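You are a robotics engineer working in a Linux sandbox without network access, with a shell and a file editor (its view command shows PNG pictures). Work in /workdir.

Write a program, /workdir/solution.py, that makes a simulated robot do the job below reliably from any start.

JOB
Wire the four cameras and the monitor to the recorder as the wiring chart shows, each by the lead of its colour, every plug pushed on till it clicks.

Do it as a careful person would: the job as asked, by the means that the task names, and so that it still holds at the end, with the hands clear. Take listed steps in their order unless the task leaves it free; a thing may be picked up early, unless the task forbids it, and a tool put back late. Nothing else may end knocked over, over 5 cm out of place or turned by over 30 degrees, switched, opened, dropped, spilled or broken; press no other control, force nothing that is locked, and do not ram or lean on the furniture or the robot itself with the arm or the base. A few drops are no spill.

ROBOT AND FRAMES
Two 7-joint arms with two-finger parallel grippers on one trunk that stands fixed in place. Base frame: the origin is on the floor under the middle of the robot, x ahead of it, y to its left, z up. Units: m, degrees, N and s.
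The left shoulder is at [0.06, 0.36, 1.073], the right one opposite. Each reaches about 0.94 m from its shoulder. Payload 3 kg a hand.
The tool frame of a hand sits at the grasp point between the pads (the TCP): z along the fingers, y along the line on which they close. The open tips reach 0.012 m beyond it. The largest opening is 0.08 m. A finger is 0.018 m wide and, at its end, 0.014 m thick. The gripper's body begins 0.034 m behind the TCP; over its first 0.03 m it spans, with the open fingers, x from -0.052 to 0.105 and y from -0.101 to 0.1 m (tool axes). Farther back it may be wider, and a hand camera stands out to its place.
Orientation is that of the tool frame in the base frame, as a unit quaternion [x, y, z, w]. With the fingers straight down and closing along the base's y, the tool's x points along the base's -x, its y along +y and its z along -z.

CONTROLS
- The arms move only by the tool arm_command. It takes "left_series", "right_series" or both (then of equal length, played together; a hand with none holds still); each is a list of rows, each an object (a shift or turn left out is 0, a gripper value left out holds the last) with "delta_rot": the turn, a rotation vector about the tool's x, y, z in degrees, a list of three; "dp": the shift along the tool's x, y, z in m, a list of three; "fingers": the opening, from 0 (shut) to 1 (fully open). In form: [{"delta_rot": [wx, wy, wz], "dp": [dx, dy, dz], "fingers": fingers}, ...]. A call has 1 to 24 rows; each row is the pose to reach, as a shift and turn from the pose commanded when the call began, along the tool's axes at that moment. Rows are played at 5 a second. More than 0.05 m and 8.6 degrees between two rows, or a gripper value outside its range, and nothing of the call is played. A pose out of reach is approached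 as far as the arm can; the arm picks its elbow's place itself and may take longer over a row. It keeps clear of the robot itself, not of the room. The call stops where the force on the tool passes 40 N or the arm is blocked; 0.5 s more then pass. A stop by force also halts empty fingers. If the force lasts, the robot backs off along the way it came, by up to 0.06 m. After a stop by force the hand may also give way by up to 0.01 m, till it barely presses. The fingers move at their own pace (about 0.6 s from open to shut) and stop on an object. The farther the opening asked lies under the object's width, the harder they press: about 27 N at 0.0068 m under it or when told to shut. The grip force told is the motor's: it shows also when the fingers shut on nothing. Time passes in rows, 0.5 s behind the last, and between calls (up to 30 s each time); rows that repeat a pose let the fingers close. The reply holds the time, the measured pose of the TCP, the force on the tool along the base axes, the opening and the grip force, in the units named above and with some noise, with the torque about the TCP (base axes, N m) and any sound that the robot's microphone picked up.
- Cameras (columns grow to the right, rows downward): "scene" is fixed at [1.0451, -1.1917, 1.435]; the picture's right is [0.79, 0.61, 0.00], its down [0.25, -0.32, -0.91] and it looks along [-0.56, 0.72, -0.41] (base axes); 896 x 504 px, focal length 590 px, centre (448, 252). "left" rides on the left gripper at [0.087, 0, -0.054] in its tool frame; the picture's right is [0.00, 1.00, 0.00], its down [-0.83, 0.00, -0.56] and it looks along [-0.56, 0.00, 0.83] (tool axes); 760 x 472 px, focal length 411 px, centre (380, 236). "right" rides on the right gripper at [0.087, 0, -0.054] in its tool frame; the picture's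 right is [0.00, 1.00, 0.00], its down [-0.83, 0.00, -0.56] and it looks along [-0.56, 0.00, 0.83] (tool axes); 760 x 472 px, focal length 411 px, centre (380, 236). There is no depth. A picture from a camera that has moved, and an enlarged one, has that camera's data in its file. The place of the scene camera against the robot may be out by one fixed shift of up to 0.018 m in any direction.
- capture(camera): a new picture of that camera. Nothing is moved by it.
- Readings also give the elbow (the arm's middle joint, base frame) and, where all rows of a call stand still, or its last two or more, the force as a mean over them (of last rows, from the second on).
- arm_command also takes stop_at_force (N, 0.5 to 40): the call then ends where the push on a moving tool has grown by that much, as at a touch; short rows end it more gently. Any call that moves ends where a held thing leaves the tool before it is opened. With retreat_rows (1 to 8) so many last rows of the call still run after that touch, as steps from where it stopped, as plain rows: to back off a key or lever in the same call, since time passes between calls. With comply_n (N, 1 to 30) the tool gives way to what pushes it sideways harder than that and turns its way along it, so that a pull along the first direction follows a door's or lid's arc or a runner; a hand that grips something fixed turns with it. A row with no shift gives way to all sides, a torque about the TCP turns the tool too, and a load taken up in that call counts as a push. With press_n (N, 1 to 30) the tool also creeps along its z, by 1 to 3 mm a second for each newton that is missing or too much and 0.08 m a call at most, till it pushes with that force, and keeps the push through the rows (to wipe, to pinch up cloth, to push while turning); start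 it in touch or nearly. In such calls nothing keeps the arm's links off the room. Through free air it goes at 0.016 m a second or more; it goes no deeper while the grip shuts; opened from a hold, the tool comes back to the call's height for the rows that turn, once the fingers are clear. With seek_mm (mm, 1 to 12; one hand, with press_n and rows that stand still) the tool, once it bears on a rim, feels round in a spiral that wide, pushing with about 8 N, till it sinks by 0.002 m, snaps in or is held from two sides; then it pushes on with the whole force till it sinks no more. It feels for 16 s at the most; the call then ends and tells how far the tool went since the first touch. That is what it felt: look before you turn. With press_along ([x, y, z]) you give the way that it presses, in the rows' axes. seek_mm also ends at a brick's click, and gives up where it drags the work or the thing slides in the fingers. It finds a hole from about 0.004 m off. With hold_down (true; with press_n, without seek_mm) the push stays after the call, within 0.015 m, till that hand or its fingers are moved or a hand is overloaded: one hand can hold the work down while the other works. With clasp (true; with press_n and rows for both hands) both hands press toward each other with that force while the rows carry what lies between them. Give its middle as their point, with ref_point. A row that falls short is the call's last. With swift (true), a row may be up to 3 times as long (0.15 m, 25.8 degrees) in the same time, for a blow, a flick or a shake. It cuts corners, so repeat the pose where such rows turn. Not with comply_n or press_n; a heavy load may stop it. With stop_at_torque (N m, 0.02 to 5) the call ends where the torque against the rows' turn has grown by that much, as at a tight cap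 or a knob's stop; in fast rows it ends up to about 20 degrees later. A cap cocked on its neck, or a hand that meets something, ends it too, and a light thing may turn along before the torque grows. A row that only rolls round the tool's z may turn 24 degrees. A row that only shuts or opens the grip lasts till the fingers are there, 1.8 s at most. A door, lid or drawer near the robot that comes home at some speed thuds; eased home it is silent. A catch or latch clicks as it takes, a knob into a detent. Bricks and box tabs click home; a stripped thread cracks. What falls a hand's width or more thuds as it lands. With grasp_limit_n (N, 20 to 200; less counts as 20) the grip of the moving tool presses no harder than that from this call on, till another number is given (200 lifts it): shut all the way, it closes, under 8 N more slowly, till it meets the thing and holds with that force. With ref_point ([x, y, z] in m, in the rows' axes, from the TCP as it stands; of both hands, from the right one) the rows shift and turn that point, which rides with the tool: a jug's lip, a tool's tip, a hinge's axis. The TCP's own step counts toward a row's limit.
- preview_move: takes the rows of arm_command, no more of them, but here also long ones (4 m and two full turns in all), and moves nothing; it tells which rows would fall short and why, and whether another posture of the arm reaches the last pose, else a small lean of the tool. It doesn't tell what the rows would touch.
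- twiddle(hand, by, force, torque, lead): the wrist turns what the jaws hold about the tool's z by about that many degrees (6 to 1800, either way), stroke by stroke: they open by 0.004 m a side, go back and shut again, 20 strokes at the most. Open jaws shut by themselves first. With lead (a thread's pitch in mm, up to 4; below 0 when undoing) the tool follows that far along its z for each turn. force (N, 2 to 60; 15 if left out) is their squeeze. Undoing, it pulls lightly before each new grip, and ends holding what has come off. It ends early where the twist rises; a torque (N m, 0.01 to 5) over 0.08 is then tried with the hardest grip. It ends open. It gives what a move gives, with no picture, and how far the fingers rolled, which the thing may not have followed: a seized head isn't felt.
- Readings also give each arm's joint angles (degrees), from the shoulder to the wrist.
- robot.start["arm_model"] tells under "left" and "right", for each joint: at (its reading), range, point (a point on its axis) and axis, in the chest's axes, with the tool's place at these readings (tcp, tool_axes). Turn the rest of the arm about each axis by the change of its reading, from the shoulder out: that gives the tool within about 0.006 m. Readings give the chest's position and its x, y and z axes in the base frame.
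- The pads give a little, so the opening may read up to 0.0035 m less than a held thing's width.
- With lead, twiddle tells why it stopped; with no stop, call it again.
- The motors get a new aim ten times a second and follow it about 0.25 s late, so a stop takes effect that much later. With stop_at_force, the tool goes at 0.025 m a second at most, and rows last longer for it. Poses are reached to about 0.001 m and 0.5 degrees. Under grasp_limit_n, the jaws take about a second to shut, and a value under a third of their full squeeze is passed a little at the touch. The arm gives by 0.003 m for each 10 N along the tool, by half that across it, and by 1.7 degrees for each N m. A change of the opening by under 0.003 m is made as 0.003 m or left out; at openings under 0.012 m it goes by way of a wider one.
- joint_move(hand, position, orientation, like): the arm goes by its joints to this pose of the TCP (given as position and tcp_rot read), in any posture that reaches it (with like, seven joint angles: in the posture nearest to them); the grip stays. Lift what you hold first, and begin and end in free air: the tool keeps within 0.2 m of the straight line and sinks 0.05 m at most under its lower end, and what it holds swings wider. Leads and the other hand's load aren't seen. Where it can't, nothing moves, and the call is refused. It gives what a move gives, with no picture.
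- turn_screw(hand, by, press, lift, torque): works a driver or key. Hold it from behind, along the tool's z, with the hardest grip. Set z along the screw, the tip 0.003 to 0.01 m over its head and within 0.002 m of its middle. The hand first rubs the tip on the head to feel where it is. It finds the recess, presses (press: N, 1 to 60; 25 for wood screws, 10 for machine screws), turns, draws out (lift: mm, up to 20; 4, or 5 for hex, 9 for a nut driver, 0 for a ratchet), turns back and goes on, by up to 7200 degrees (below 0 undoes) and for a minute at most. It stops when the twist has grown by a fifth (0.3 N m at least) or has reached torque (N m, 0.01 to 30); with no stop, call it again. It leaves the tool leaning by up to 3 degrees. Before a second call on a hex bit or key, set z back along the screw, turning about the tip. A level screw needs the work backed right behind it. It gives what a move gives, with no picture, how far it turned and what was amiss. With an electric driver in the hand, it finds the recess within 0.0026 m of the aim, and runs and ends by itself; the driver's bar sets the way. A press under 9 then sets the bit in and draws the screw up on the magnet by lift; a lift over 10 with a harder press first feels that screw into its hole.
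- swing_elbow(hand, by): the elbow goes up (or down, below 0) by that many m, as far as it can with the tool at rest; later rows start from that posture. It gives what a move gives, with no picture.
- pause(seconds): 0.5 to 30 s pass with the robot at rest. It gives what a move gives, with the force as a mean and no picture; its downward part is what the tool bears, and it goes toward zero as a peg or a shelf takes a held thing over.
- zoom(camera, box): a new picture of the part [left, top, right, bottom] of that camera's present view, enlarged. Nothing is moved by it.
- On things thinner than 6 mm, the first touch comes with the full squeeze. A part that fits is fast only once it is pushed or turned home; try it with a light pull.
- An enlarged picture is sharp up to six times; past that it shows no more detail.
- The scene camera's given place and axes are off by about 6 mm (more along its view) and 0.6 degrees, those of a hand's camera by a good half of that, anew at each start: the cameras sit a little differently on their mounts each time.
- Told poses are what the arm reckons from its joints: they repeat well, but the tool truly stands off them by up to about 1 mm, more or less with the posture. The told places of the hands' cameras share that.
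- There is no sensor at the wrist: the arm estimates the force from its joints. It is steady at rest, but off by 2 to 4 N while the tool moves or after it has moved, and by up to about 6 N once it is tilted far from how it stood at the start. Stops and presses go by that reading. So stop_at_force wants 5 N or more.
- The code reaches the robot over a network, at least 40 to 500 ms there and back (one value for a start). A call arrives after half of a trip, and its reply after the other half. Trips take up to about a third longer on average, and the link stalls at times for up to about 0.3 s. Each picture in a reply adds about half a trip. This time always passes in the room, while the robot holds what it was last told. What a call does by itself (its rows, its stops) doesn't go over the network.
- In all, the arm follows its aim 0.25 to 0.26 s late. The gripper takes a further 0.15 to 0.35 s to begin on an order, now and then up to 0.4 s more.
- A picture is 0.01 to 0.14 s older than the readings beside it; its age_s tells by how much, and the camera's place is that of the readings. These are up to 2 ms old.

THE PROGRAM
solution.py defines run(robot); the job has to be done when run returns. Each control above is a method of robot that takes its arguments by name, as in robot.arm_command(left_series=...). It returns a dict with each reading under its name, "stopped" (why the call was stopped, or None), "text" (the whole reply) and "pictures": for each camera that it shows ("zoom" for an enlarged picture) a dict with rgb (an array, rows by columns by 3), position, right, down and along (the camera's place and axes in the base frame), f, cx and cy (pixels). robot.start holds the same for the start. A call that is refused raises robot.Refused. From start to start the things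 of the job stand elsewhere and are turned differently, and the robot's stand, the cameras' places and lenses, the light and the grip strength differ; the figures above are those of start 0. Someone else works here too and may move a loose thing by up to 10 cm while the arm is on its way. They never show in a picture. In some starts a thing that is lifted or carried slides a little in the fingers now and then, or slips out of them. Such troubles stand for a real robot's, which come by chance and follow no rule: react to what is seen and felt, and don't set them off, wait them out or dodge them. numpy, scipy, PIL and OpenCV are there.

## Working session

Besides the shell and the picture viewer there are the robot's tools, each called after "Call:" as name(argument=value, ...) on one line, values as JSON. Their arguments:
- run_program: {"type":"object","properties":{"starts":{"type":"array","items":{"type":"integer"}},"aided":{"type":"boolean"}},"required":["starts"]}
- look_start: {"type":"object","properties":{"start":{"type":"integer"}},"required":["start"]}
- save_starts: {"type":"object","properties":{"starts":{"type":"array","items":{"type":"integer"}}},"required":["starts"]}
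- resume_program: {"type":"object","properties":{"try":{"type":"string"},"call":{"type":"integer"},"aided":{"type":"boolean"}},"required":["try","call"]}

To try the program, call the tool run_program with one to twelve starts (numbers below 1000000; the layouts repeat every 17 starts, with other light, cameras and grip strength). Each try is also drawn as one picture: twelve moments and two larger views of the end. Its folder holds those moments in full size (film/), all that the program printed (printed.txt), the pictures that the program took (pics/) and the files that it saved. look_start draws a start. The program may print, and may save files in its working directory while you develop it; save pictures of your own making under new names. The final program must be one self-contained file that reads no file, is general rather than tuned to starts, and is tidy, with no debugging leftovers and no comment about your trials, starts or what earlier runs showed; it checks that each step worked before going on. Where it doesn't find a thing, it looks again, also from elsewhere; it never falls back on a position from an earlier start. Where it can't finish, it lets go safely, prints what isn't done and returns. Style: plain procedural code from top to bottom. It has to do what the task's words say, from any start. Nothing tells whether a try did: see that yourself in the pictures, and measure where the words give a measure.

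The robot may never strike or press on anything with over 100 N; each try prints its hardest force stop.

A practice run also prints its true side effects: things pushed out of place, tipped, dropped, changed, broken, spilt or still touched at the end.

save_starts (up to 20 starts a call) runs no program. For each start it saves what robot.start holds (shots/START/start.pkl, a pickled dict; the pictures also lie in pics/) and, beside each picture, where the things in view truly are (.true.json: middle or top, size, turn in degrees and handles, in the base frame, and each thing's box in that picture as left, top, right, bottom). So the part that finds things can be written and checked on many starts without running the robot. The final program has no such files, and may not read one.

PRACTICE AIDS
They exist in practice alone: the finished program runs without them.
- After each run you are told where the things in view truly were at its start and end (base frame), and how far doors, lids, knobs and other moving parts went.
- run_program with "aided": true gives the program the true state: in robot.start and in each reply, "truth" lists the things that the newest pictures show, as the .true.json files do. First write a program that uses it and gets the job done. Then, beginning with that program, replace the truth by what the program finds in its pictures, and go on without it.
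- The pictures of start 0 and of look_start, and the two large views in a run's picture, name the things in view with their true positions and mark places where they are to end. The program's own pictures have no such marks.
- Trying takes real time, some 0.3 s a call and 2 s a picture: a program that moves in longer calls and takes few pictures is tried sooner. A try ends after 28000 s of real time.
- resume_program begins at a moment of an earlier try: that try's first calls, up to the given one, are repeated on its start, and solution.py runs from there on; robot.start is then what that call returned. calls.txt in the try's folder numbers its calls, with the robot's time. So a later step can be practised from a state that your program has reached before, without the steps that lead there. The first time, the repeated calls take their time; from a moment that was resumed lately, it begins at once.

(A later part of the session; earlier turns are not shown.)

```bash
cd /workdir; ls runs/002_start0 runs/002_start0/pics; cat runs/002_start0/calls.txt | cut -c1-200; grep -v '^left_\|^right_\|^chest' runs/002_start0/printed.txt | cut -c1-330 | head -60; cat runs/002_start0/pics/*zoom*.json | head -5
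```

```text
runs/002_start0:
calls.txt
film
film.png
pics
printed.txt
solution.py

runs/002_start0/pics:
000_left.json
000_left.png
000_right.json
000_right.png
000_scene.json
000_scene.png
001_zoom.json
001_zoom.png
002_zoom.json
002_zoom.png
003_zoom.json
003_zoom.png
005_left.json
005_left.png
007_left.json
007_left.png
008_zoom.json
008_zoom.png
011_left.json
011_left.png
012_zoom.json
012_zoom.png
014_left.json
014_left.png
018_right.json
018_right.png
020_right.json
020_right.png
022_right.json
022_right.png
023_zoom.json
023_zoom.png
026_right.json
026_right.png
029_right.json
029_right.png
030_zoom.json
030_zoom.png
031_zoom.json
031_zoom.png
033_right.json
033_right.png
034_zoom.json
034_zoom.png
035_zoom.json
035_zoom.png
1 0.2 s zoom
2 0.5 s zoom
3 0.7 s zoom
4 2.7 s arm_command
5 3.0 s capture
6 4.4 s arm_command
7 4.5 s capture
8 4.8 s zoom
9 6.0 s arm_command
10 6.2 s capture
11 6.5 s zoom
12 8.0 s arm_command
13 8.2 s capture
14 10.2 s arm_command
15 12.8 s arm_command
16 13.1 s capture
17 14.7 s arm_command
18 14.9 s capture
19 17.4 s arm_command
20 17.6 s capture
21 17.9 s zoom
22 21.9 s arm_command
23 22.0 s capture
24 23.4 s arm_command
25 23.6 s capture
26 23.9 s zoom
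27 24.2 s zoom
28 27.6 s arm_command
29 27.8 s capture
30 28.1 s zoom
31 28.3 s zoom
32 28.6 s preview_move
3.60 times; it has an f, cx and cy of its own {'position': array([ 1.0451, -1.1917,  1.435 ]), 'right': array([0.7914, 0.6112, 0.    ]), 'down': array([ 0.2497, -0.3233, -0.9127]), 'along': array([-0.5579,  0.7224, -0.4085]), 'f': 2123.7, 'cx': -279.2, 'cy': 763.2, 'age_s': 0.093}
left [0.56, 0.16, 0.92] 6 real 1.284980058670044 ['stopped', 'text', 'time', 'left_position', 'left_tcp_rot', 'left_contact_force', 'left_torque', 'left_gripper_width', 'left_grip_force', 'left_joint angles', 'left_elbow', 'right_position', 'right_tcp_rot', 'right_contact_force', 'right_torque', 'right_gripper_width', 'right_gri
time: 2.7
left joints allow a turn about the tool's z of: [310.0, -50.0]
cap 0.99247145652771 taken ['stopped', 'text', 'taken', 'truth', 'pictures']
left [0.6, 0.08, 0.86] 3 real 1.0666310787200928 ['stopped', 'text', 'time', 'left_position', 'left_tcp_rot', 'left_contact_force', 'left_torque', 'left_gripper_width', 'left_grip_force', 'left_joint angles', 'left_elbow', 'right_position', 'right_tcp_rot', 'right_contact_force', 'right_torque', 'right_gripper_width', 'right_gri
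time: 4.4
left joints allow a turn about the tool's z of: [320.0, -80.0]
cap 0.7773840427398682 taken ['stopped', 'text', 'taken', 'truth', 'pictures']
3.37 times; it has an f, cx and cy of its own {'position': array([0.538 , 0.0183, 0.9123]), 'right': array([-0.7085,  0.7057,  0.0033]), 'down': array([0.5841, 0.5837, 0.564 ]), 'along': array([ 0.3962,  0.4015, -0.8258]), 'f': 1384.2, 'cx': 380.0, 'cy': 188.8, 'age_s': 0.085}
left [0.59, 0.09, 0.82] 2 real 0.8926103115081787 ['stopped', 'text', 'time', 'left_position', 'left_tcp_rot', 'left_contact_force', 'left_torque', 'left_gripper_width', 'left_grip_force', 'left_joint angles', 'left_elbow', 'right_position', 'right_tcp_rot', 'right_contact_force', 'right_torque', 'right_gripper_width', 'right_gr
time: 6.0
left joints allow a turn about the tool's z of: [320.0, -80.0]
cap 1.0663807392120361 taken ['stopped', 'text', 'taken', 'truth', 'pictures']
left [0.52, 0.18, 0.82] 3 real 1.0190114974975586 ['stopped', 'text', 'time', 'left_position', 'left_tcp_rot', 'left_contact_force', 'left_torque', 'left_gripper_width', 'left_grip_force', 'left_joint angles', 'left_elbow', 'right_position', 'right_tcp_rot', 'right_contact_force', 'right_torque', 'right_gripper_width', 'right_gr
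time: 8.0
left joints allow a turn about the tool's z of: [320.0, -90.0]
cap 0.7855165004730225 taken ['stopped', 'text', 'taken', 'truth', 'pictures']
left [0.45, 0.3, 1.0] 6 real 1.330312967300415 ['stopped', 'text', 'time', 'left_position', 'left_tcp_rot', 'left_contact_force', 'left_torque', 'left_gripper_width', 'left_grip_force', 'left_joint angles', 'left_elbow', 'right_position', 'right_tcp_rot', 'right_contact_force', 'right_torque', 'right_gripper_width', 'right_grip_
time: 10.2
left joints allow a turn about the tool's z of: [310.0, -70.0]
right [0.7, -0.05, 0.9] 10 real 2.5758814811706543 ['stopped', 'text', 'time', 'left_position', 'left_tcp_rot', 'left_contact_force', 'left_torque', 'left_gripper_width', 'left_grip_force', 'left_joint angles', 'left_elbow', 'right_position', 'right_tcp_rot', 'right_contact_force', 'right_torque', 'right_gripper_width', 'right_g
time: 12.8
right joints allow a turn about the tool's z of: [150.0, -210.0]
cap 1.1046454906463623 taken ['stopped', 'text', 'taken', 'truth', 'pictures']
right [0.78, -0.15, 0.88] 4 real 0.947613000869751 ['stopped', 'text', 'time', 'left_position', 'left_tcp_rot', 'left_contact_force', 'left_torque', 'left_gripper_width', 'left_grip_force', 'left_joint angles', 'left_elbow', 'right_position', 'right_tcp_rot', 'right_contact_force', 'right_torque', 'right_gripper_width', 'right_g
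time: 14.7
right joints allow a turn about the tool's z of: [170.0, -200.0]
cap 0.7335708141326904 taken ['stopped', 'text', 'taken', 'truth', 'pictures']
right [0.68, -0.02, 0.82] 5 real 1.553314208984375 ['stopped', 'text', 'time', 'left_position', 'left_tcp_rot', 'left_contact_force', 'left_torque', 'left_gripper_width', 'left_grip_force', 'left_joint angles', 'left_elbow', 'right_position', 'right_tcp_rot', 'right_contact_force', 'right_torque', 'right_gripper_width', 'right_g
time: 17.4
right joints allow a turn about the tool's z of: [160.0, -220.0]
cap 0.7610211372375488 taken ['stopped', 'text', 'taken', 'truth', 'pictures']
right [0.755, -0.354, 0.85] 12 real 3.06215763092041 ['stopped', 'text', 'time', 'left_position', 'left_tcp_rot', 'left_contact_force', 'left_torque', 'left_gripper_width', 'left_grip_force', 'left_joint angles', 'left_elbow', 'right_position', 'right_tcp_rot', 'right_contact_force', 'right_torque', 'right_gripper_width', 'right
time: 21.9
right joints allow a turn about the tool's z of: [100.0, -280.0]
cap 0.6995172500610352 taken ['stopped', 'text', 'taken', 'truth', 'pictures']
right [0.755, -0.354, 0.79] 2 real 0.8957948684692383 ['stopped', 'text', 'time', 'left_position', 'left_tcp_rot', 'left_contact_force', 'left_torque', 'left_gripper_width', 'left_grip_force', 'left_joint angles', 'left_elbow', 'right_position', 'right_tcp_rot', 'right_contact_force', 'right_torque', 'right_gripper_width', 'righ
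time: 23.4
right joints allow a turn about the tool's z of: [100.0, -280.0]
cap 0.8965046405792236 taken ['stopped', 'text', 'taken', 'truth', 'pictures']
right [0.755, -0.354, 0.79] 12 real 2.735058307647705 ['stopped', 'text', 'time', 'left_position', 'left_tcp_rot', 'left_contact_force', 'left_torque', 'left_gripper_width', 'left_grip_force', 'left_joint angles', 'left_elbow', 'right_position', 'right_tcp_rot', 'right_contact_force', 'right_torque', 'right_gripper_width', 'righ
time: 27.6
right joints allow a turn about the tool's z of: [190.0, -190.0]
cap 0.7705745697021484 taken ['stopped', 'text', 'taken', 'truth', 'pictures']
right hand would fall short: row 1 (row 1: the arm is stretched; short by 0.159 m and 0.0 degrees; no clear posture reaches the last pose from here)
{"position": [1.0451, -1.1917, 1.435], "right": [0.7914, 0.6112, 0.0], "down": [0.2497, -0.3233, -0.9127], "along": [-0.5579, 0.7224, -0.4085], "f": 2123.7, "cx": -279.2, "cy": 763.2, "age_s": 0.093}{"position": [1.0451, -1.1917, 1.435], "right": [0.7914, 0.6112, 0.0], "down": [0.2497, -0.3233, -0.9127], "along": [-0.5579, 0.7224, -0.4085], "f": 1651.8, "cx": 358.4, "cy": 593.6, "age_s": 0.082}{"position": [1.0451, -1.1917, 1.435], "right": [0.7914, 0.6112, 0.0], "down": [0.2497, -0.3233, -0.9127], "along": [-0.5579, 0.7224, -0.4085], "f": 1982.2, "cx": -609.3, "cy": -60.5, "age_s": 0.104}{"position": [0.538, 0.0183, 0.9123], "right": [-0.7085, 0.7057, 0.0033], "down": [0.5841, 0.5837, 0.564], "along": [0.3962, 0.4015, -0.8258], "f": 1384.2, "cx": 380.0, "cy": 188.8, "age_s": 0.085}{"position": [0.5284, 0.0291, 0.8726], "right": [-0.7085, 0.7057, 0.0028], "down": [0.5839, 0.5839, 0.5641], "along": [0.3964, 0.4013, -0.8257], "f": 1384.2, "cx": 380.0, "cy": 188.8, "age_s": 0.079}{"position": [1.0451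, -1.1917, 1.435], "right": [0.7914, 0.6112, 0.0], "down": [0.2497, -0.3233, -0.9127], "along": [-0.5579, 0.7224, -0.4085], "f": 1292.7, "cx": 5.4, "cy": 179.7, "age_s": 0.108}{"position": [0.694, -0.2922, 0.8439], "right": [0.7073, 0.7069, -0.0054], "down": [0.5866, -0.5826, 0.5626], "along": [0.3946, -0.4009, -0.8267], "f": 1384.2, "cx": 380.0, "cy": 188.8, "age_s": 0.081}{"position": [1.0451, -1.1917, 1.435], "right": [0.7914, 0.6112, 0.0], "down": [0.2497, -0.3233, -0.9127], "along": [-0.5579, 0.7224, -0.4085], "f": 1858.3, "cx": -30.8, "cy": -56.7, "age_s": 0.089}{"position": [0.6939, -0.4139, 0.8439], "right": [-0.707, 0.7072, -0.0036], "down": [0.5881, 0.5907, 0.5524], "along": [0.3928, 0.3885, -0.8336], "f": 1384.2, "cx": 380.0, "cy": 188.8, "age_s": 0.081}{"position": [1.0451, -1.1917, 1.435], "right": [0.7914, 0.6112, 0.0], "down": [0.2497, -0.3233, -0.9127], "along": [-0.5579, 0.7224, -0.4085], "f": 1858.3, "cx": -30.8, "cy": -56.7, "age_s": 0.092}
```

View /workdir/runs/002_start0/film.png

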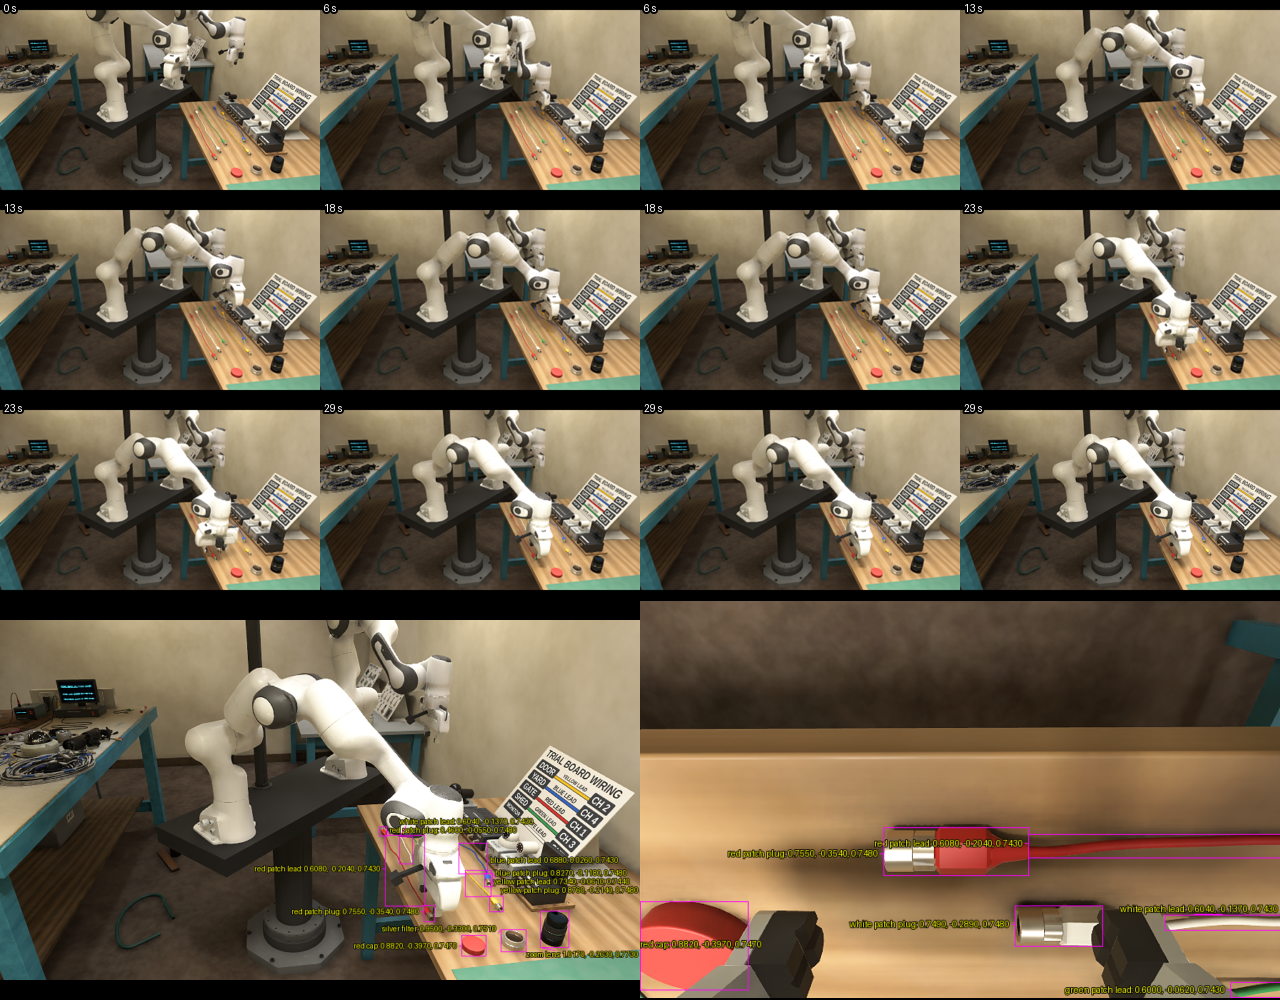

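```bash
cd /workdir; cat > tmp/mm.py <<'E'
import sys, cv2, numpy as np
# usage: mm.py out cols height files...
out=sys.argv[1]; cols=int(sys.argv[2]); H=int(sys.argv[3]); ims=[]
for f in sys.argv[4:]:
    i=cv2.imread(f); i=cv2.resize(i,(int(i.shape[1]*H/i.shape[0]),H),interpolation=cv2.INTER_AREA if H<i.shape[0] else cv2.INTER_CUBIC)
    cv2.putText(i,f.split('/')[-1][:-4],(3,14),0,0.5,(255,0,255),1); ims.append(i)
W=max(i.shape[1] for i in ims)
rows=(len(ims)+cols-1)//cols
M=np.zeros((rows*H,cols*W,3),np.uint8)
for k,i in enumerate(ims): M[k//cols*H:(k//cols+1)*H,k%cols*W:k%cols*W+i.shape[1]]=i
cv2.imwrite(out,M)
E
cd runs/002_start0/pics; python3 /workdir/tmp/mm.py /workdir/tmp/a.png 2 472 005_left.png 007_left.png 011_left.png 014_left.png 018_right.png 020_right.png 022_right.png 029_right.png; python3 /workdir/tmp/mm.py /workdir/tmp/b.png 3 472 *zoom.png
```

```text
(no output)
```

View /workdir/tmp/a.png

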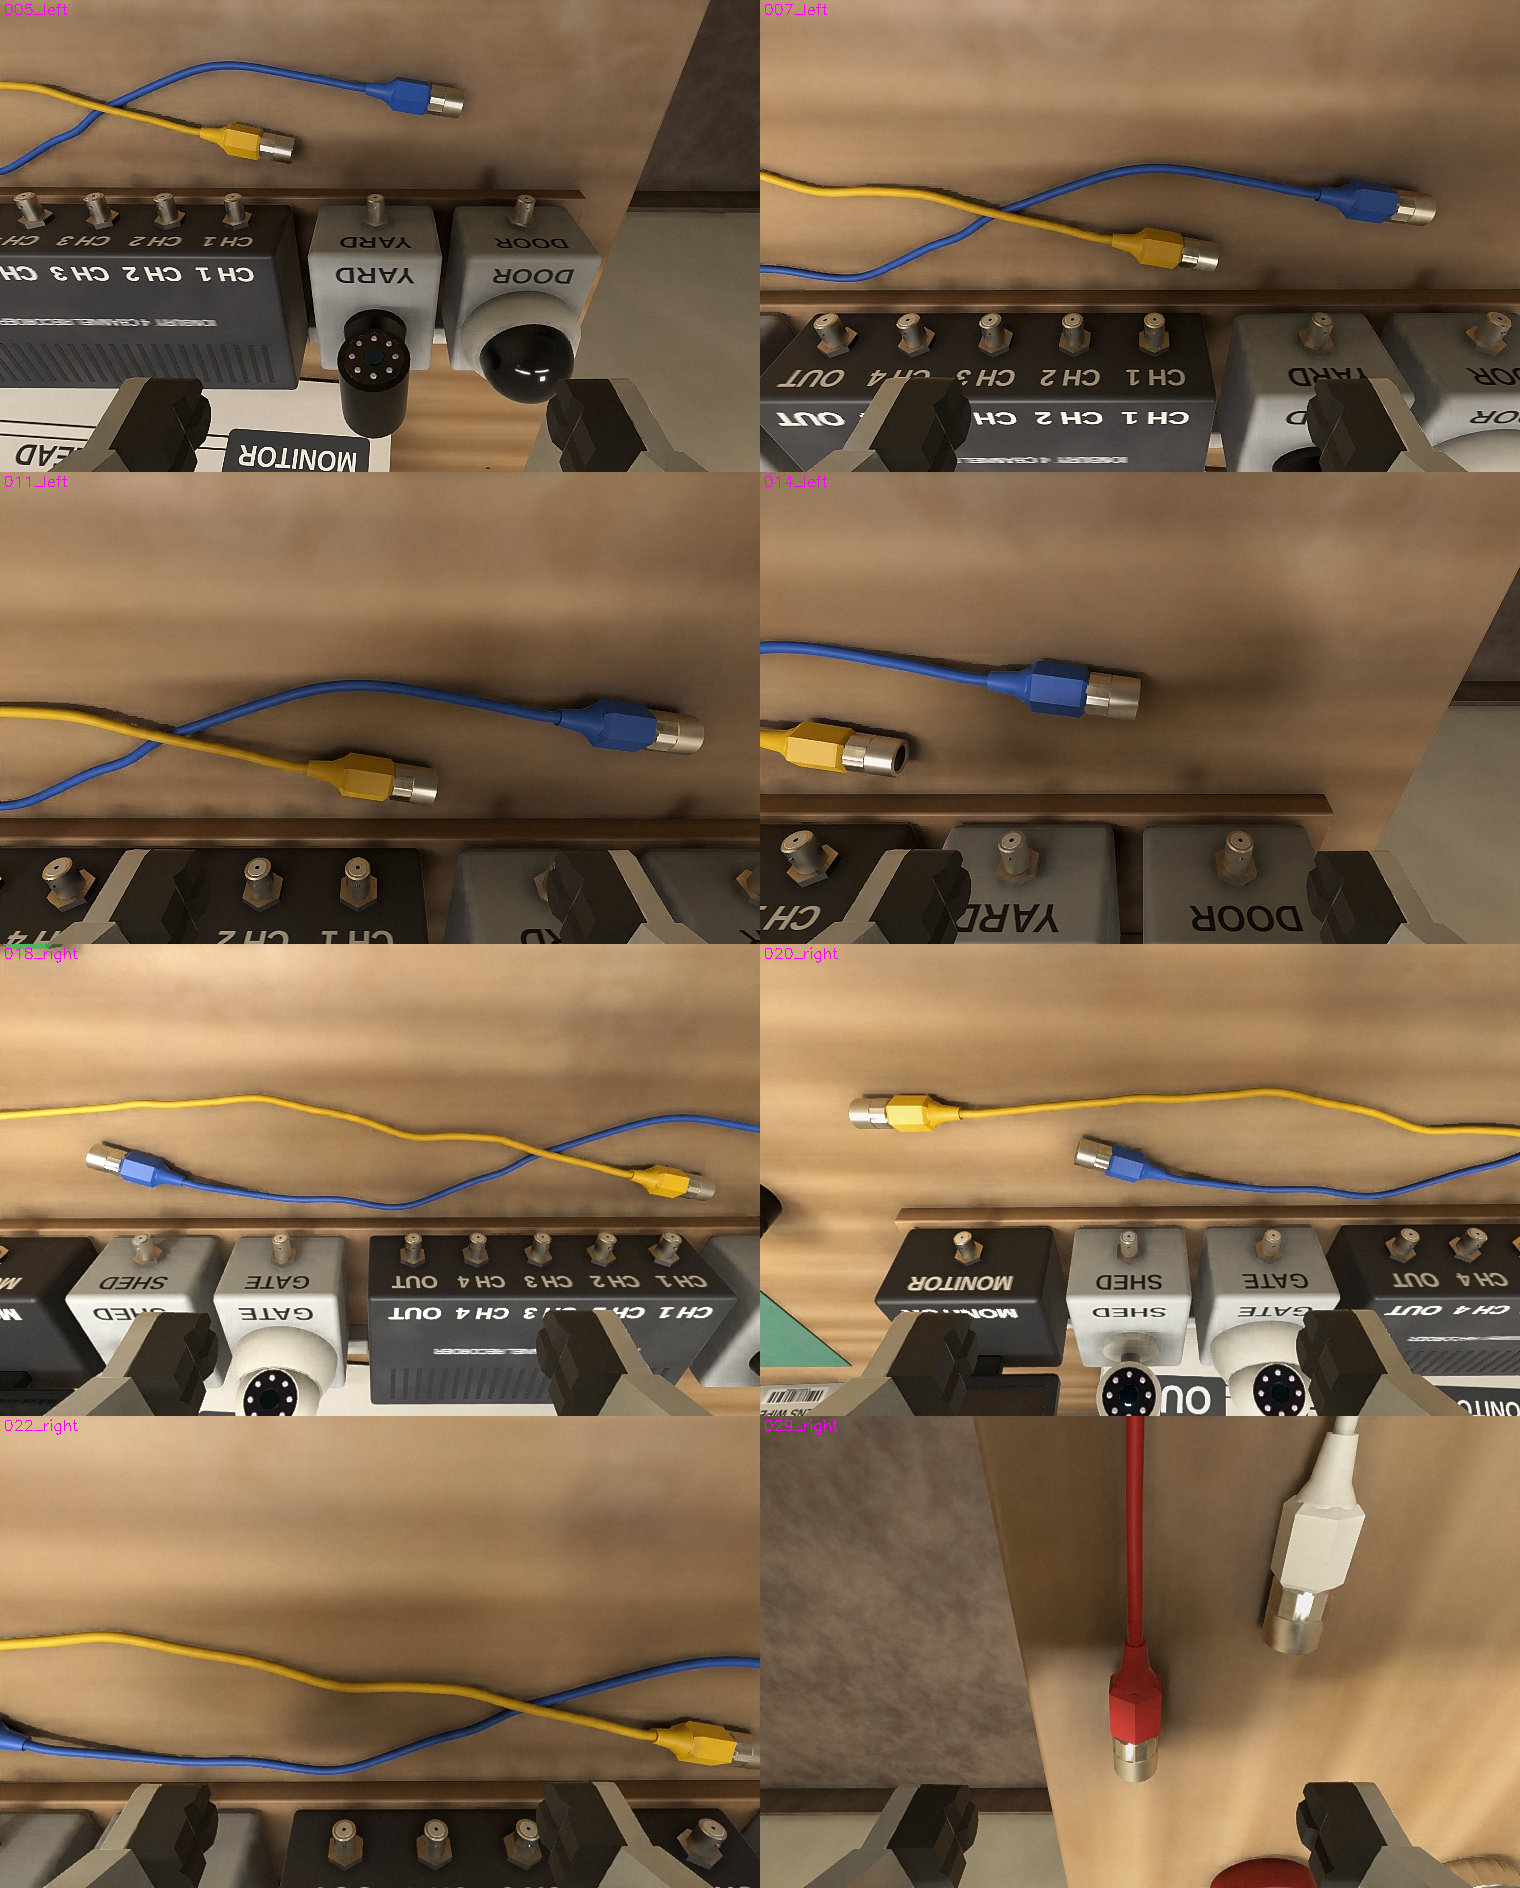

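View /workdir/tmp/b.png

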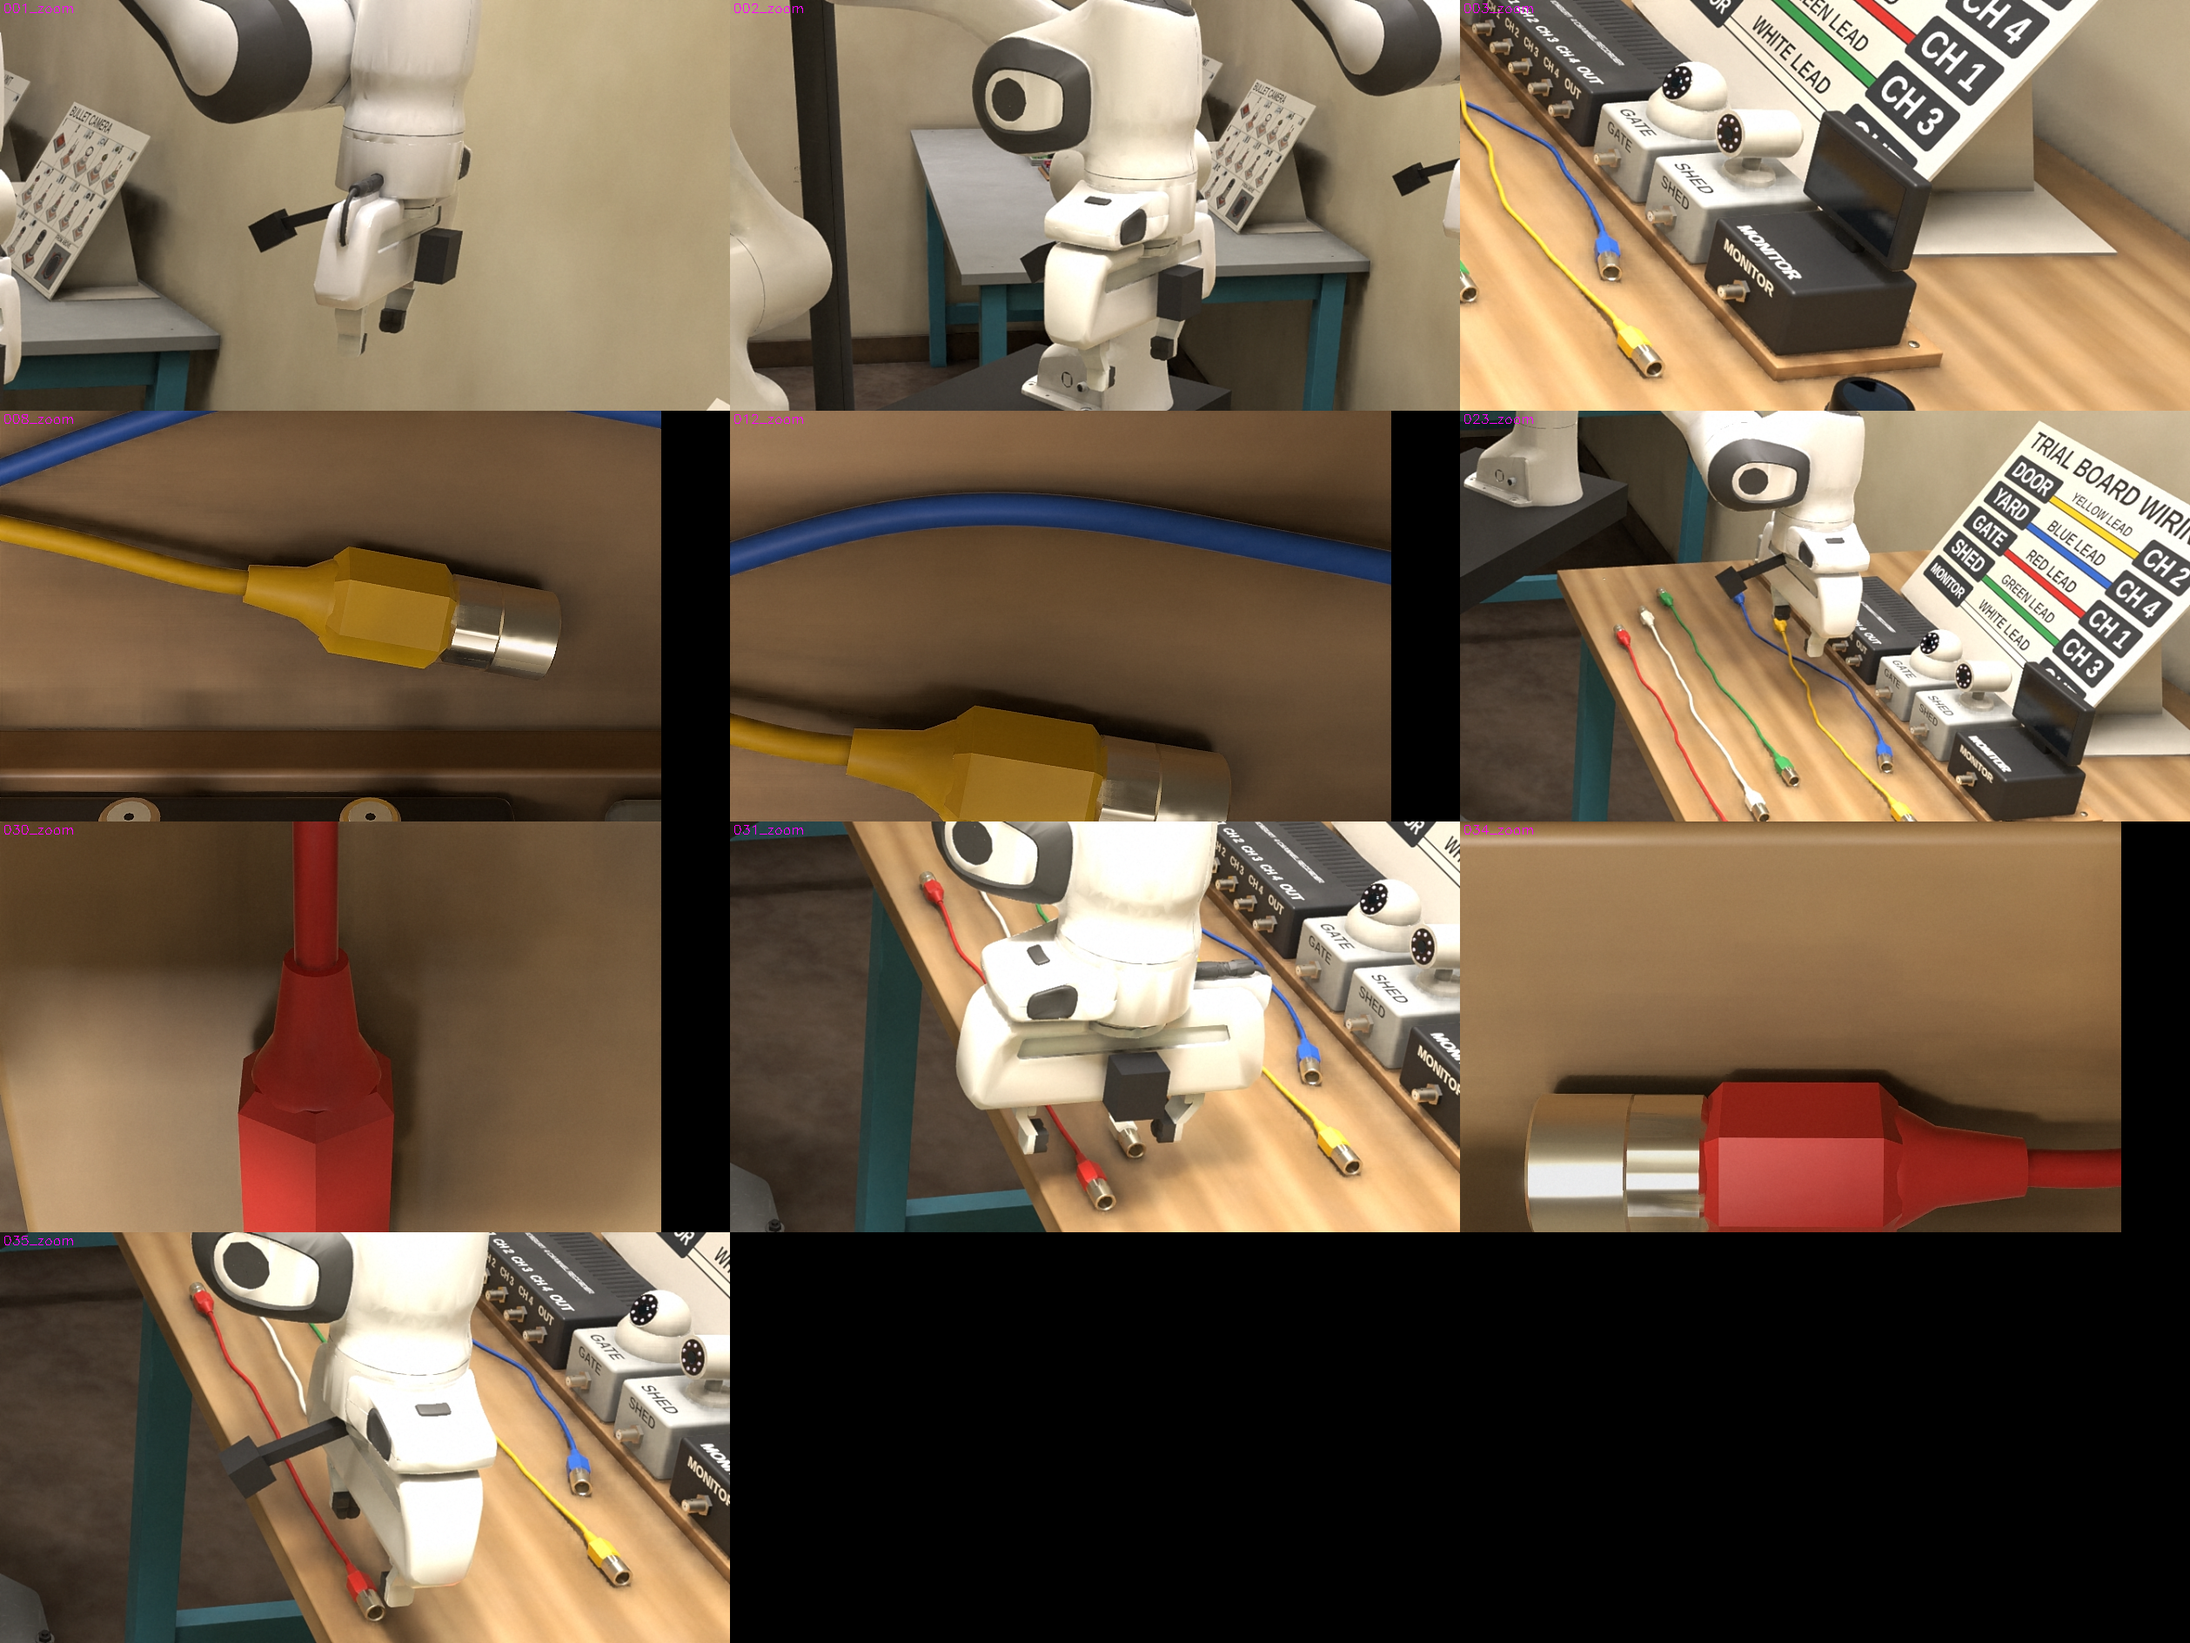

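```bash
cd /workdir; cat > tmp/crop.py <<'E'
import sys, cv2, numpy as np
# crop.py out file x0 y0 x1 y1 scale [file ...]
out=sys.argv[1]; a=sys.argv[2:]; ims=[]
while a:
    f=a[0]; x0,y0,x1,y1,s=map(int,a[1:6]); a=a[6:]
    i=cv2.imread(f)[y0:y1,x0:x1]; i=cv2.resize(i,None,fx=s,fy=s,interpolation=cv2.INTER_CUBIC)
    st=20 if s>2 else 50
    for x in range((x0+st-1)//st*st,x1,st):
        cv2.line(i,(int((x-x0)*s),0),(int((x-x0)*s),6),(255,0,255),1); cv2.putText(i,str(x),(int((x-x0)*s)-10,18),0,0.35,(255,0,255),1)
    for y in range((y0+st-1)//st*st,y1,st):
        cv2.line(i,(0,int((y-y0)*s)),(6,int((y-y0)*s)),(255,0,255),1); cv2.putText(i,str(y),(8,int((y-y0)*s)+4),0,0.35,(255,0,255),1)
    ims.append(i)
W=max(i.shape[1] for i in ims)
cv2.imwrite(out,np.vstack([np.pad(i,((0,4),(0,W-i.shape[1]),(0,0))) for i in ims]))
E
P=runs/002_start0/pics; python3 tmp/crop.py tmp/a.png $P/005_left.png 0 180 620 240 3 $P/007_left.png 40 290 760 370 2 $P/011_left.png 30 360 400 450 4 $P/014_left.png 10 340 520 430 3 $P/018_right.png 100 270 720 340 3 $P/020_right.png 170 260 760 330 3 $P/022_right.png 300 380 760 470 4
```

```text
(no output)
```

View /workdir/tmp/a.png

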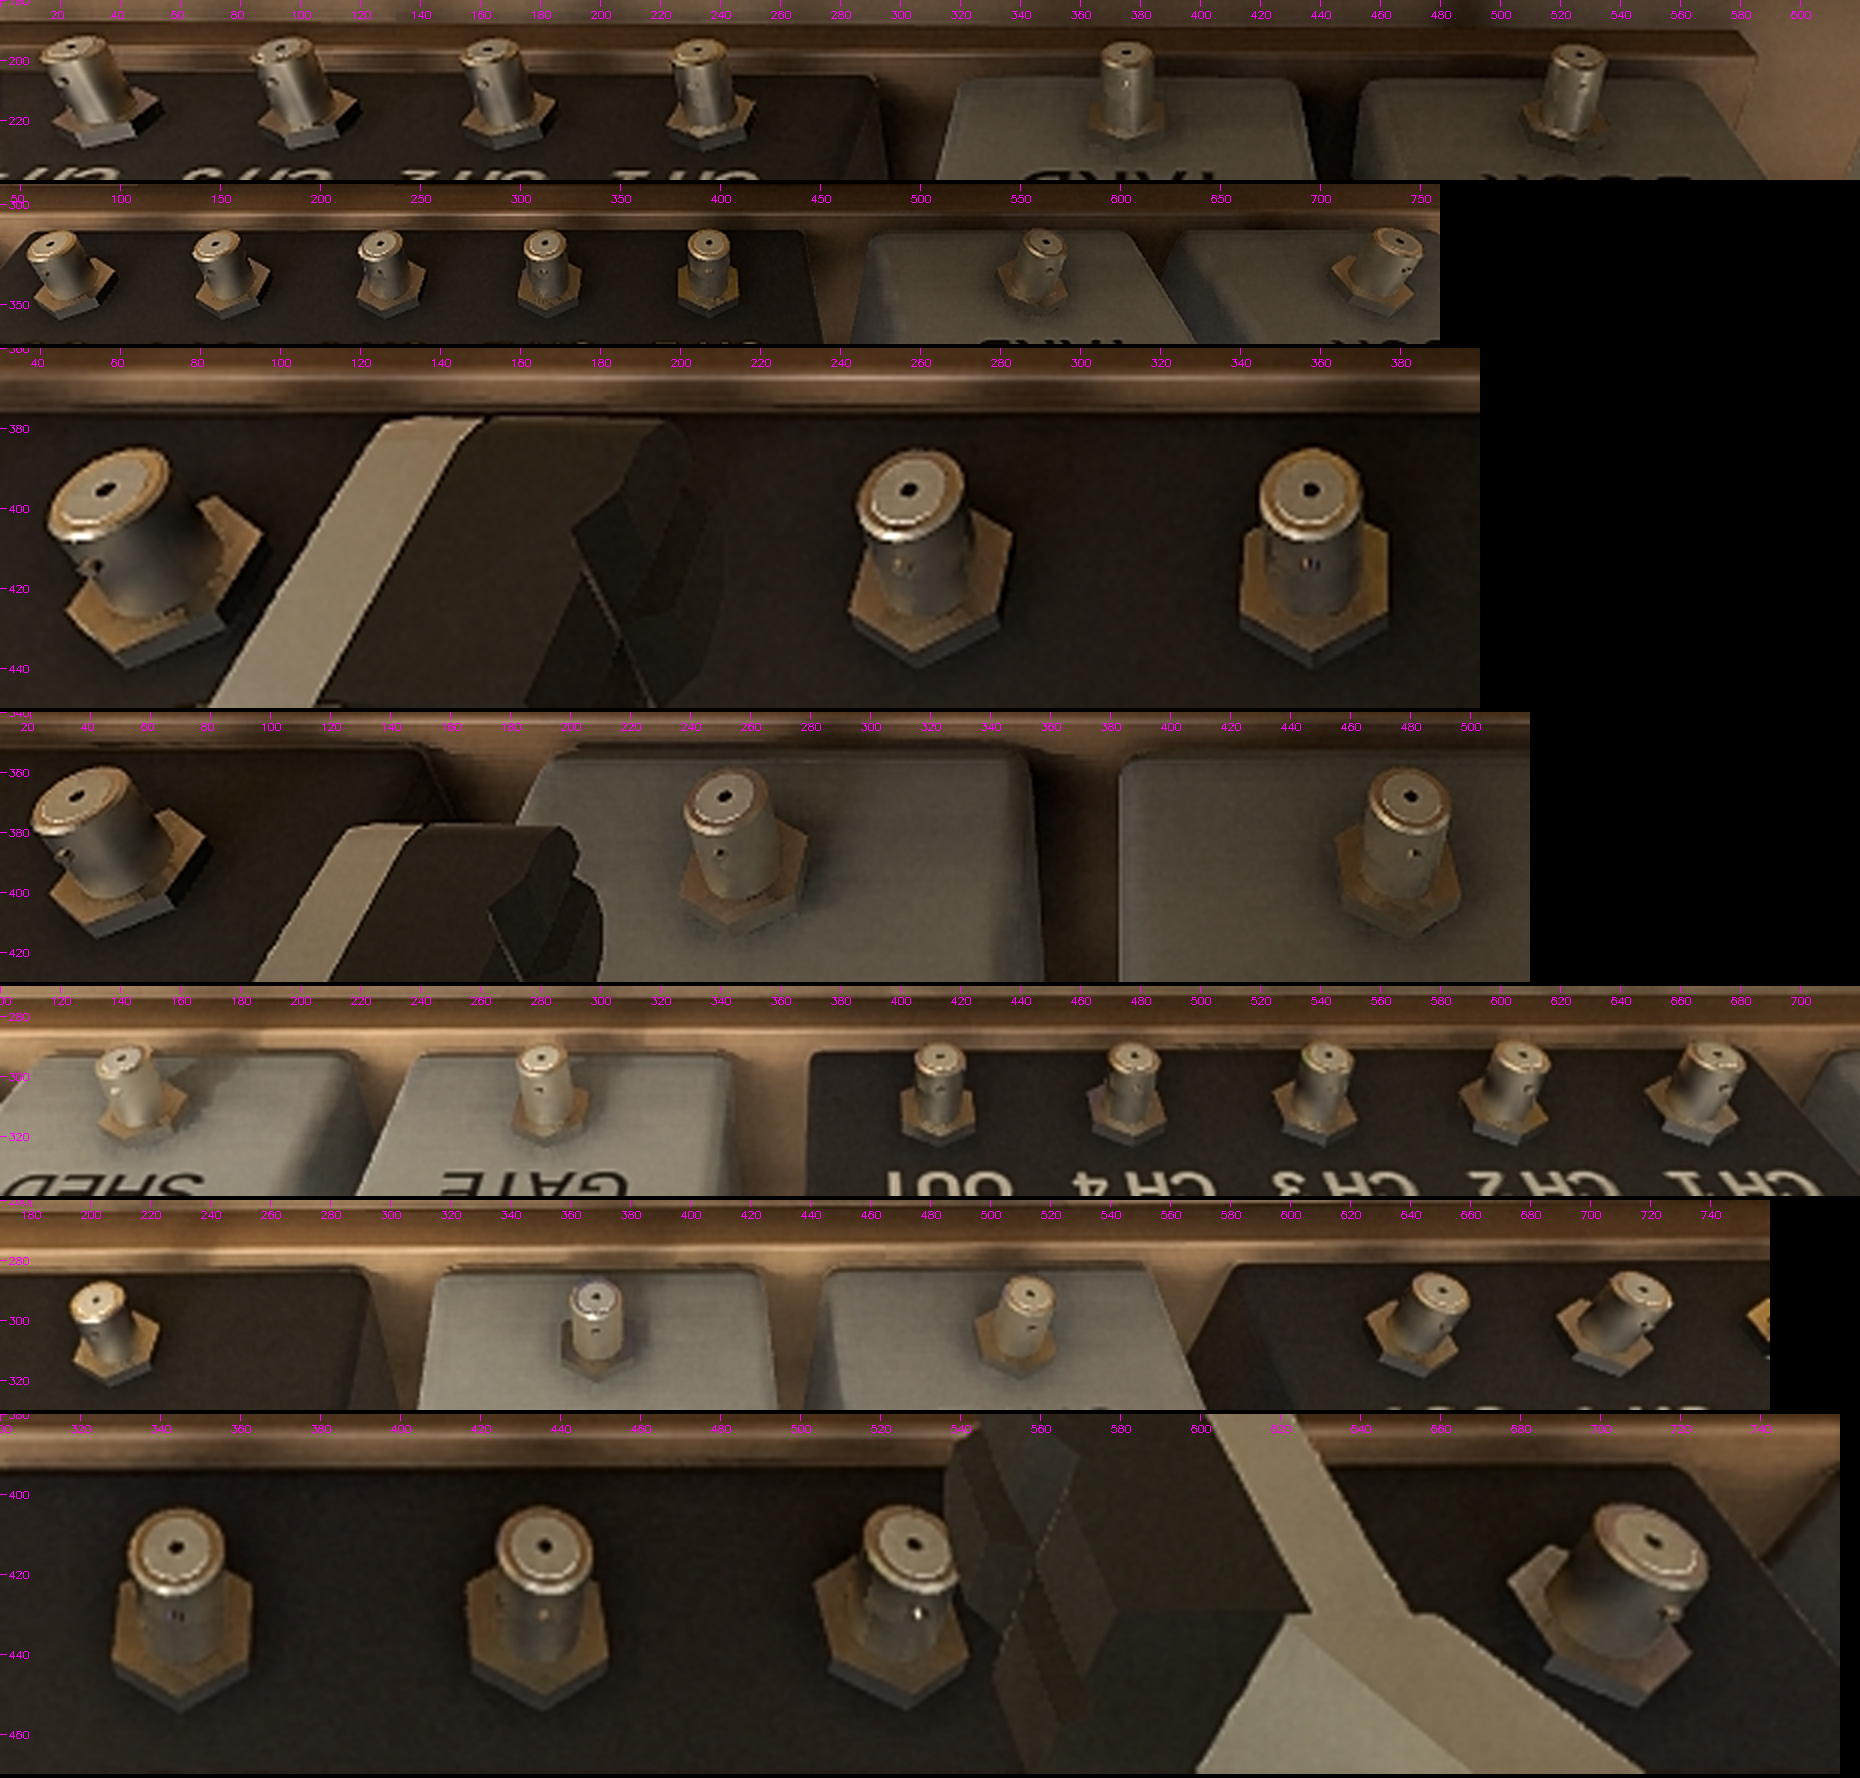

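```bash
cd /workdir; cat > tmp/cam.py <<'E'
import json, numpy as np, cv2
def load(f):
    c=json.load(open(f+'.json')); c={k:(np.array(v) if isinstance(v,list) else v) for k,v in c.items()}
    c['rgb']=cv2.imread(f+'.png')[:,:,::-1].copy(); return c
def ray(c,x,y):
    d=c['right']*(x-c['cx'])/c['f']+c['down']*(y-c['cy'])/c['f']+c['along']; return d/np.linalg.norm(d)
def proj(c,P):
    d=np.asarray(P)-c['position']; z=d@c['along']; return np.stack([c['cx']+c['f']*(d@c['right'])/z,c['cy']+c['f']*(d@c['down'])/z],-1)
def tri(obs):
    A=np.zeros((3,3)); b=np.zeros(3)
    for c,x,y in obs:
        d=ray(c,x,y); M=np.eye(3)-np.outer(d,d); A+=M; b+=M@c['position']
    P=np.linalg.solve(A,b); return P,[np.round(proj(c,P)-(x,y),1).tolist() for c,x,y in obs]
def plane(c,x,y,z):
    d=ray(c,x,y); return c['position']+d*(z-c['position'][2])/d[2]
def onplane(c,x,y,n,k):
    d=ray(c,x,y); return c['position']+d*(k-c['position']@n)/(d@n)
U=np.array([1,-1,0])/2**.5; N=np.array([1,1,0])/2**.5
def unz(P): return np.round([P@U,P@N,P[2]],4)
E
cat > tmp/t1.py <<'E'
import sys; sys.path.insert(0,'tmp')
from cam import *
P='runs/002_start0/pics/'
C={k:load(P+k) for k in ['005_left','007_left','011_left','014_left','018_right','020_right','022_right','003_zoom','023_zoom','031_zoom','035_zoom']}
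def ref(k,x,y):
    g=C[k]['rgb'].astype(float).mean(2); x=int(round(x));y=int(round(y))
    w=g[y-2:y+3,x-2:x+3]; j,i=np.unravel_index(w.argmin(),w.shape); x+=i-2;y+=j-2
    w=g[y-2:y+3,x-2:x+3]; w=np.clip(np.median(w)*0.9-w,0,None); yy,xx=np.mgrid[-2:3,-2:3]
    return C[k],x+(w*xx).sum()/w.sum()+.5,y+(w*yy).sum()/w.sum()+.5
S={'DOOR':[('005_left',526,198),('007_left',740,318),('014_left',480,368)],
'YARD':[('005_left',375,197),('007_left',563,319),('014_left',251,368)],
'CH1':[('005_left',233,196),('007_left',394,319),('011_left',357,395),('014_left',36,368)],
'CH2':[('005_left',163,196),('007_left',313,319),('011_left',257,395)],
'CH4':[('005_left',24,195),('007_left',147,320),('011_left',56,395)],
'CH1r':[('018_right',672,292),('022_right',713,411)],
'CH3r':[('018_right',542,292),('022_right',528,412)],
'CH4r':[('018_right',477,293),('022_right',436,413),('020_right',718,289)],
'OUTr':[('018_right',413,293),('022_right',344,413),('020_right',650,290)],
'GATEr':[('018_right',280,293),('020_right',512,291)],
'SHEDr':[('018_right',140,293),('020_right',368,292)],
}
for k,v in S.items():
    p,e=tri([ref(*o) for o in v]); print(k,p.round(4),unz(p),e)
    if k=='SHEDr': z=p[2]
c,x,y=ref('020_right',201,293); print(unz(plane(c,x,y,z)))
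# box corners
def T(n,v):
    p,e=tri([(C[k],x,y) for k,x,y in v]); print(n,unz(p),e)
T('yard nut top',[('005_left',375,227),('007_left',555,351),('014_left',254,414)])
T('ch1 nut top',[('005_left',235,226),('007_left',394,352),('011_left',358,435.5),('014_left',42,409)])
T('ch1 nut top back',[('005_left',235,230),('007_left',394,357),('011_left',358,440),('014_left',43,415)])
E
python3 tmp/t1.py; P=runs/002_start0/pics; python3 tmp/crop.py tmp/a.png $P/005_left.png 0 180 760 472 2 $P/007_left.png 0 280 760 472 2 $P/018_right.png 0 270 760 472 2  $P/020_right.png 0 260 760 472 2
```

```text
DOOR [0.5179 0.2277 0.7816] [0.2052 0.5272 0.7816] [[-0.7, -0.2], [-0.0, 0.1], [1.0, 0.3]]
YARD [0.5741 0.1716 0.7814] [0.2846 0.5272 0.7814] [[-0.3, -0.1], [-0.0, -0.2], [0.4, 0.4]]
CH1 [0.6277 0.1182 0.781 ] [0.3603 0.5274 0.781 ] [[-0.2, 0.2], [-0.2, -0.3], [0.7, -0.7], [-0.3, 0.7]]
CH2 [0.6535 0.092  0.7814] [0.397  0.5272 0.7814] [[-0.1, -0.1], [-0.5, 0.0], [0.7, 0.1]]
CH4 [0.7047 0.04   0.7819] [0.47   0.5266 0.7819] [[0.0, 0.0], [-0.3, -0.3], [0.4, 0.3]]
CH1r [0.6315 0.1203 0.7761] [0.3615 0.5316 0.7761] [[0.6, -0.0], [-0.8, 0.0]]
CH3r [0.6842 0.0684 0.7761] [0.4354 0.5321 0.7761] [[0.7, 0.2], [-0.9, -0.2]]
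CH4r [0.7099 0.0415 0.7764] [0.4726 0.5313 0.7764] [[0.8, -0.8], [-0.8, -1.4], [-0.2, 1.9]]
OUTr [0.7361 0.0154 0.7766] [0.5096 0.5314 0.7766] [[0.8, -1.0], [-0.7, -1.5], [-0.3, 2.2]]
GATEr [ 0.7897 -0.0386  0.777 ] [0.5857 0.5311 0.777 ] [[0.6, -1.5], [-0.5, 1.7]]
SHEDr [ 0.846  -0.0949  0.7775] [0.6653 0.5312 0.7775] [[0.8, -1.5], [-0.5, 1.7]]
[0.7564 0.5304 0.7775]
yard nut top [0.2854 0.5431 0.787 ] [[-1.2, 1.3], [2.2, 1.4], [-0.0, -4.0]]
ch1 nut top [0.3603 0.5417 0.7877] [[-1.2, 0.3], [0.1, 0.1], [1.2, -1.6], [0.2, 0.9]]
ch1 nut top back [0.3604 0.5437 0.7885] [[-1.0, 0.4], [-0.0, -0.4], [1.1, -0.8], [0.1, 0.5]]
```

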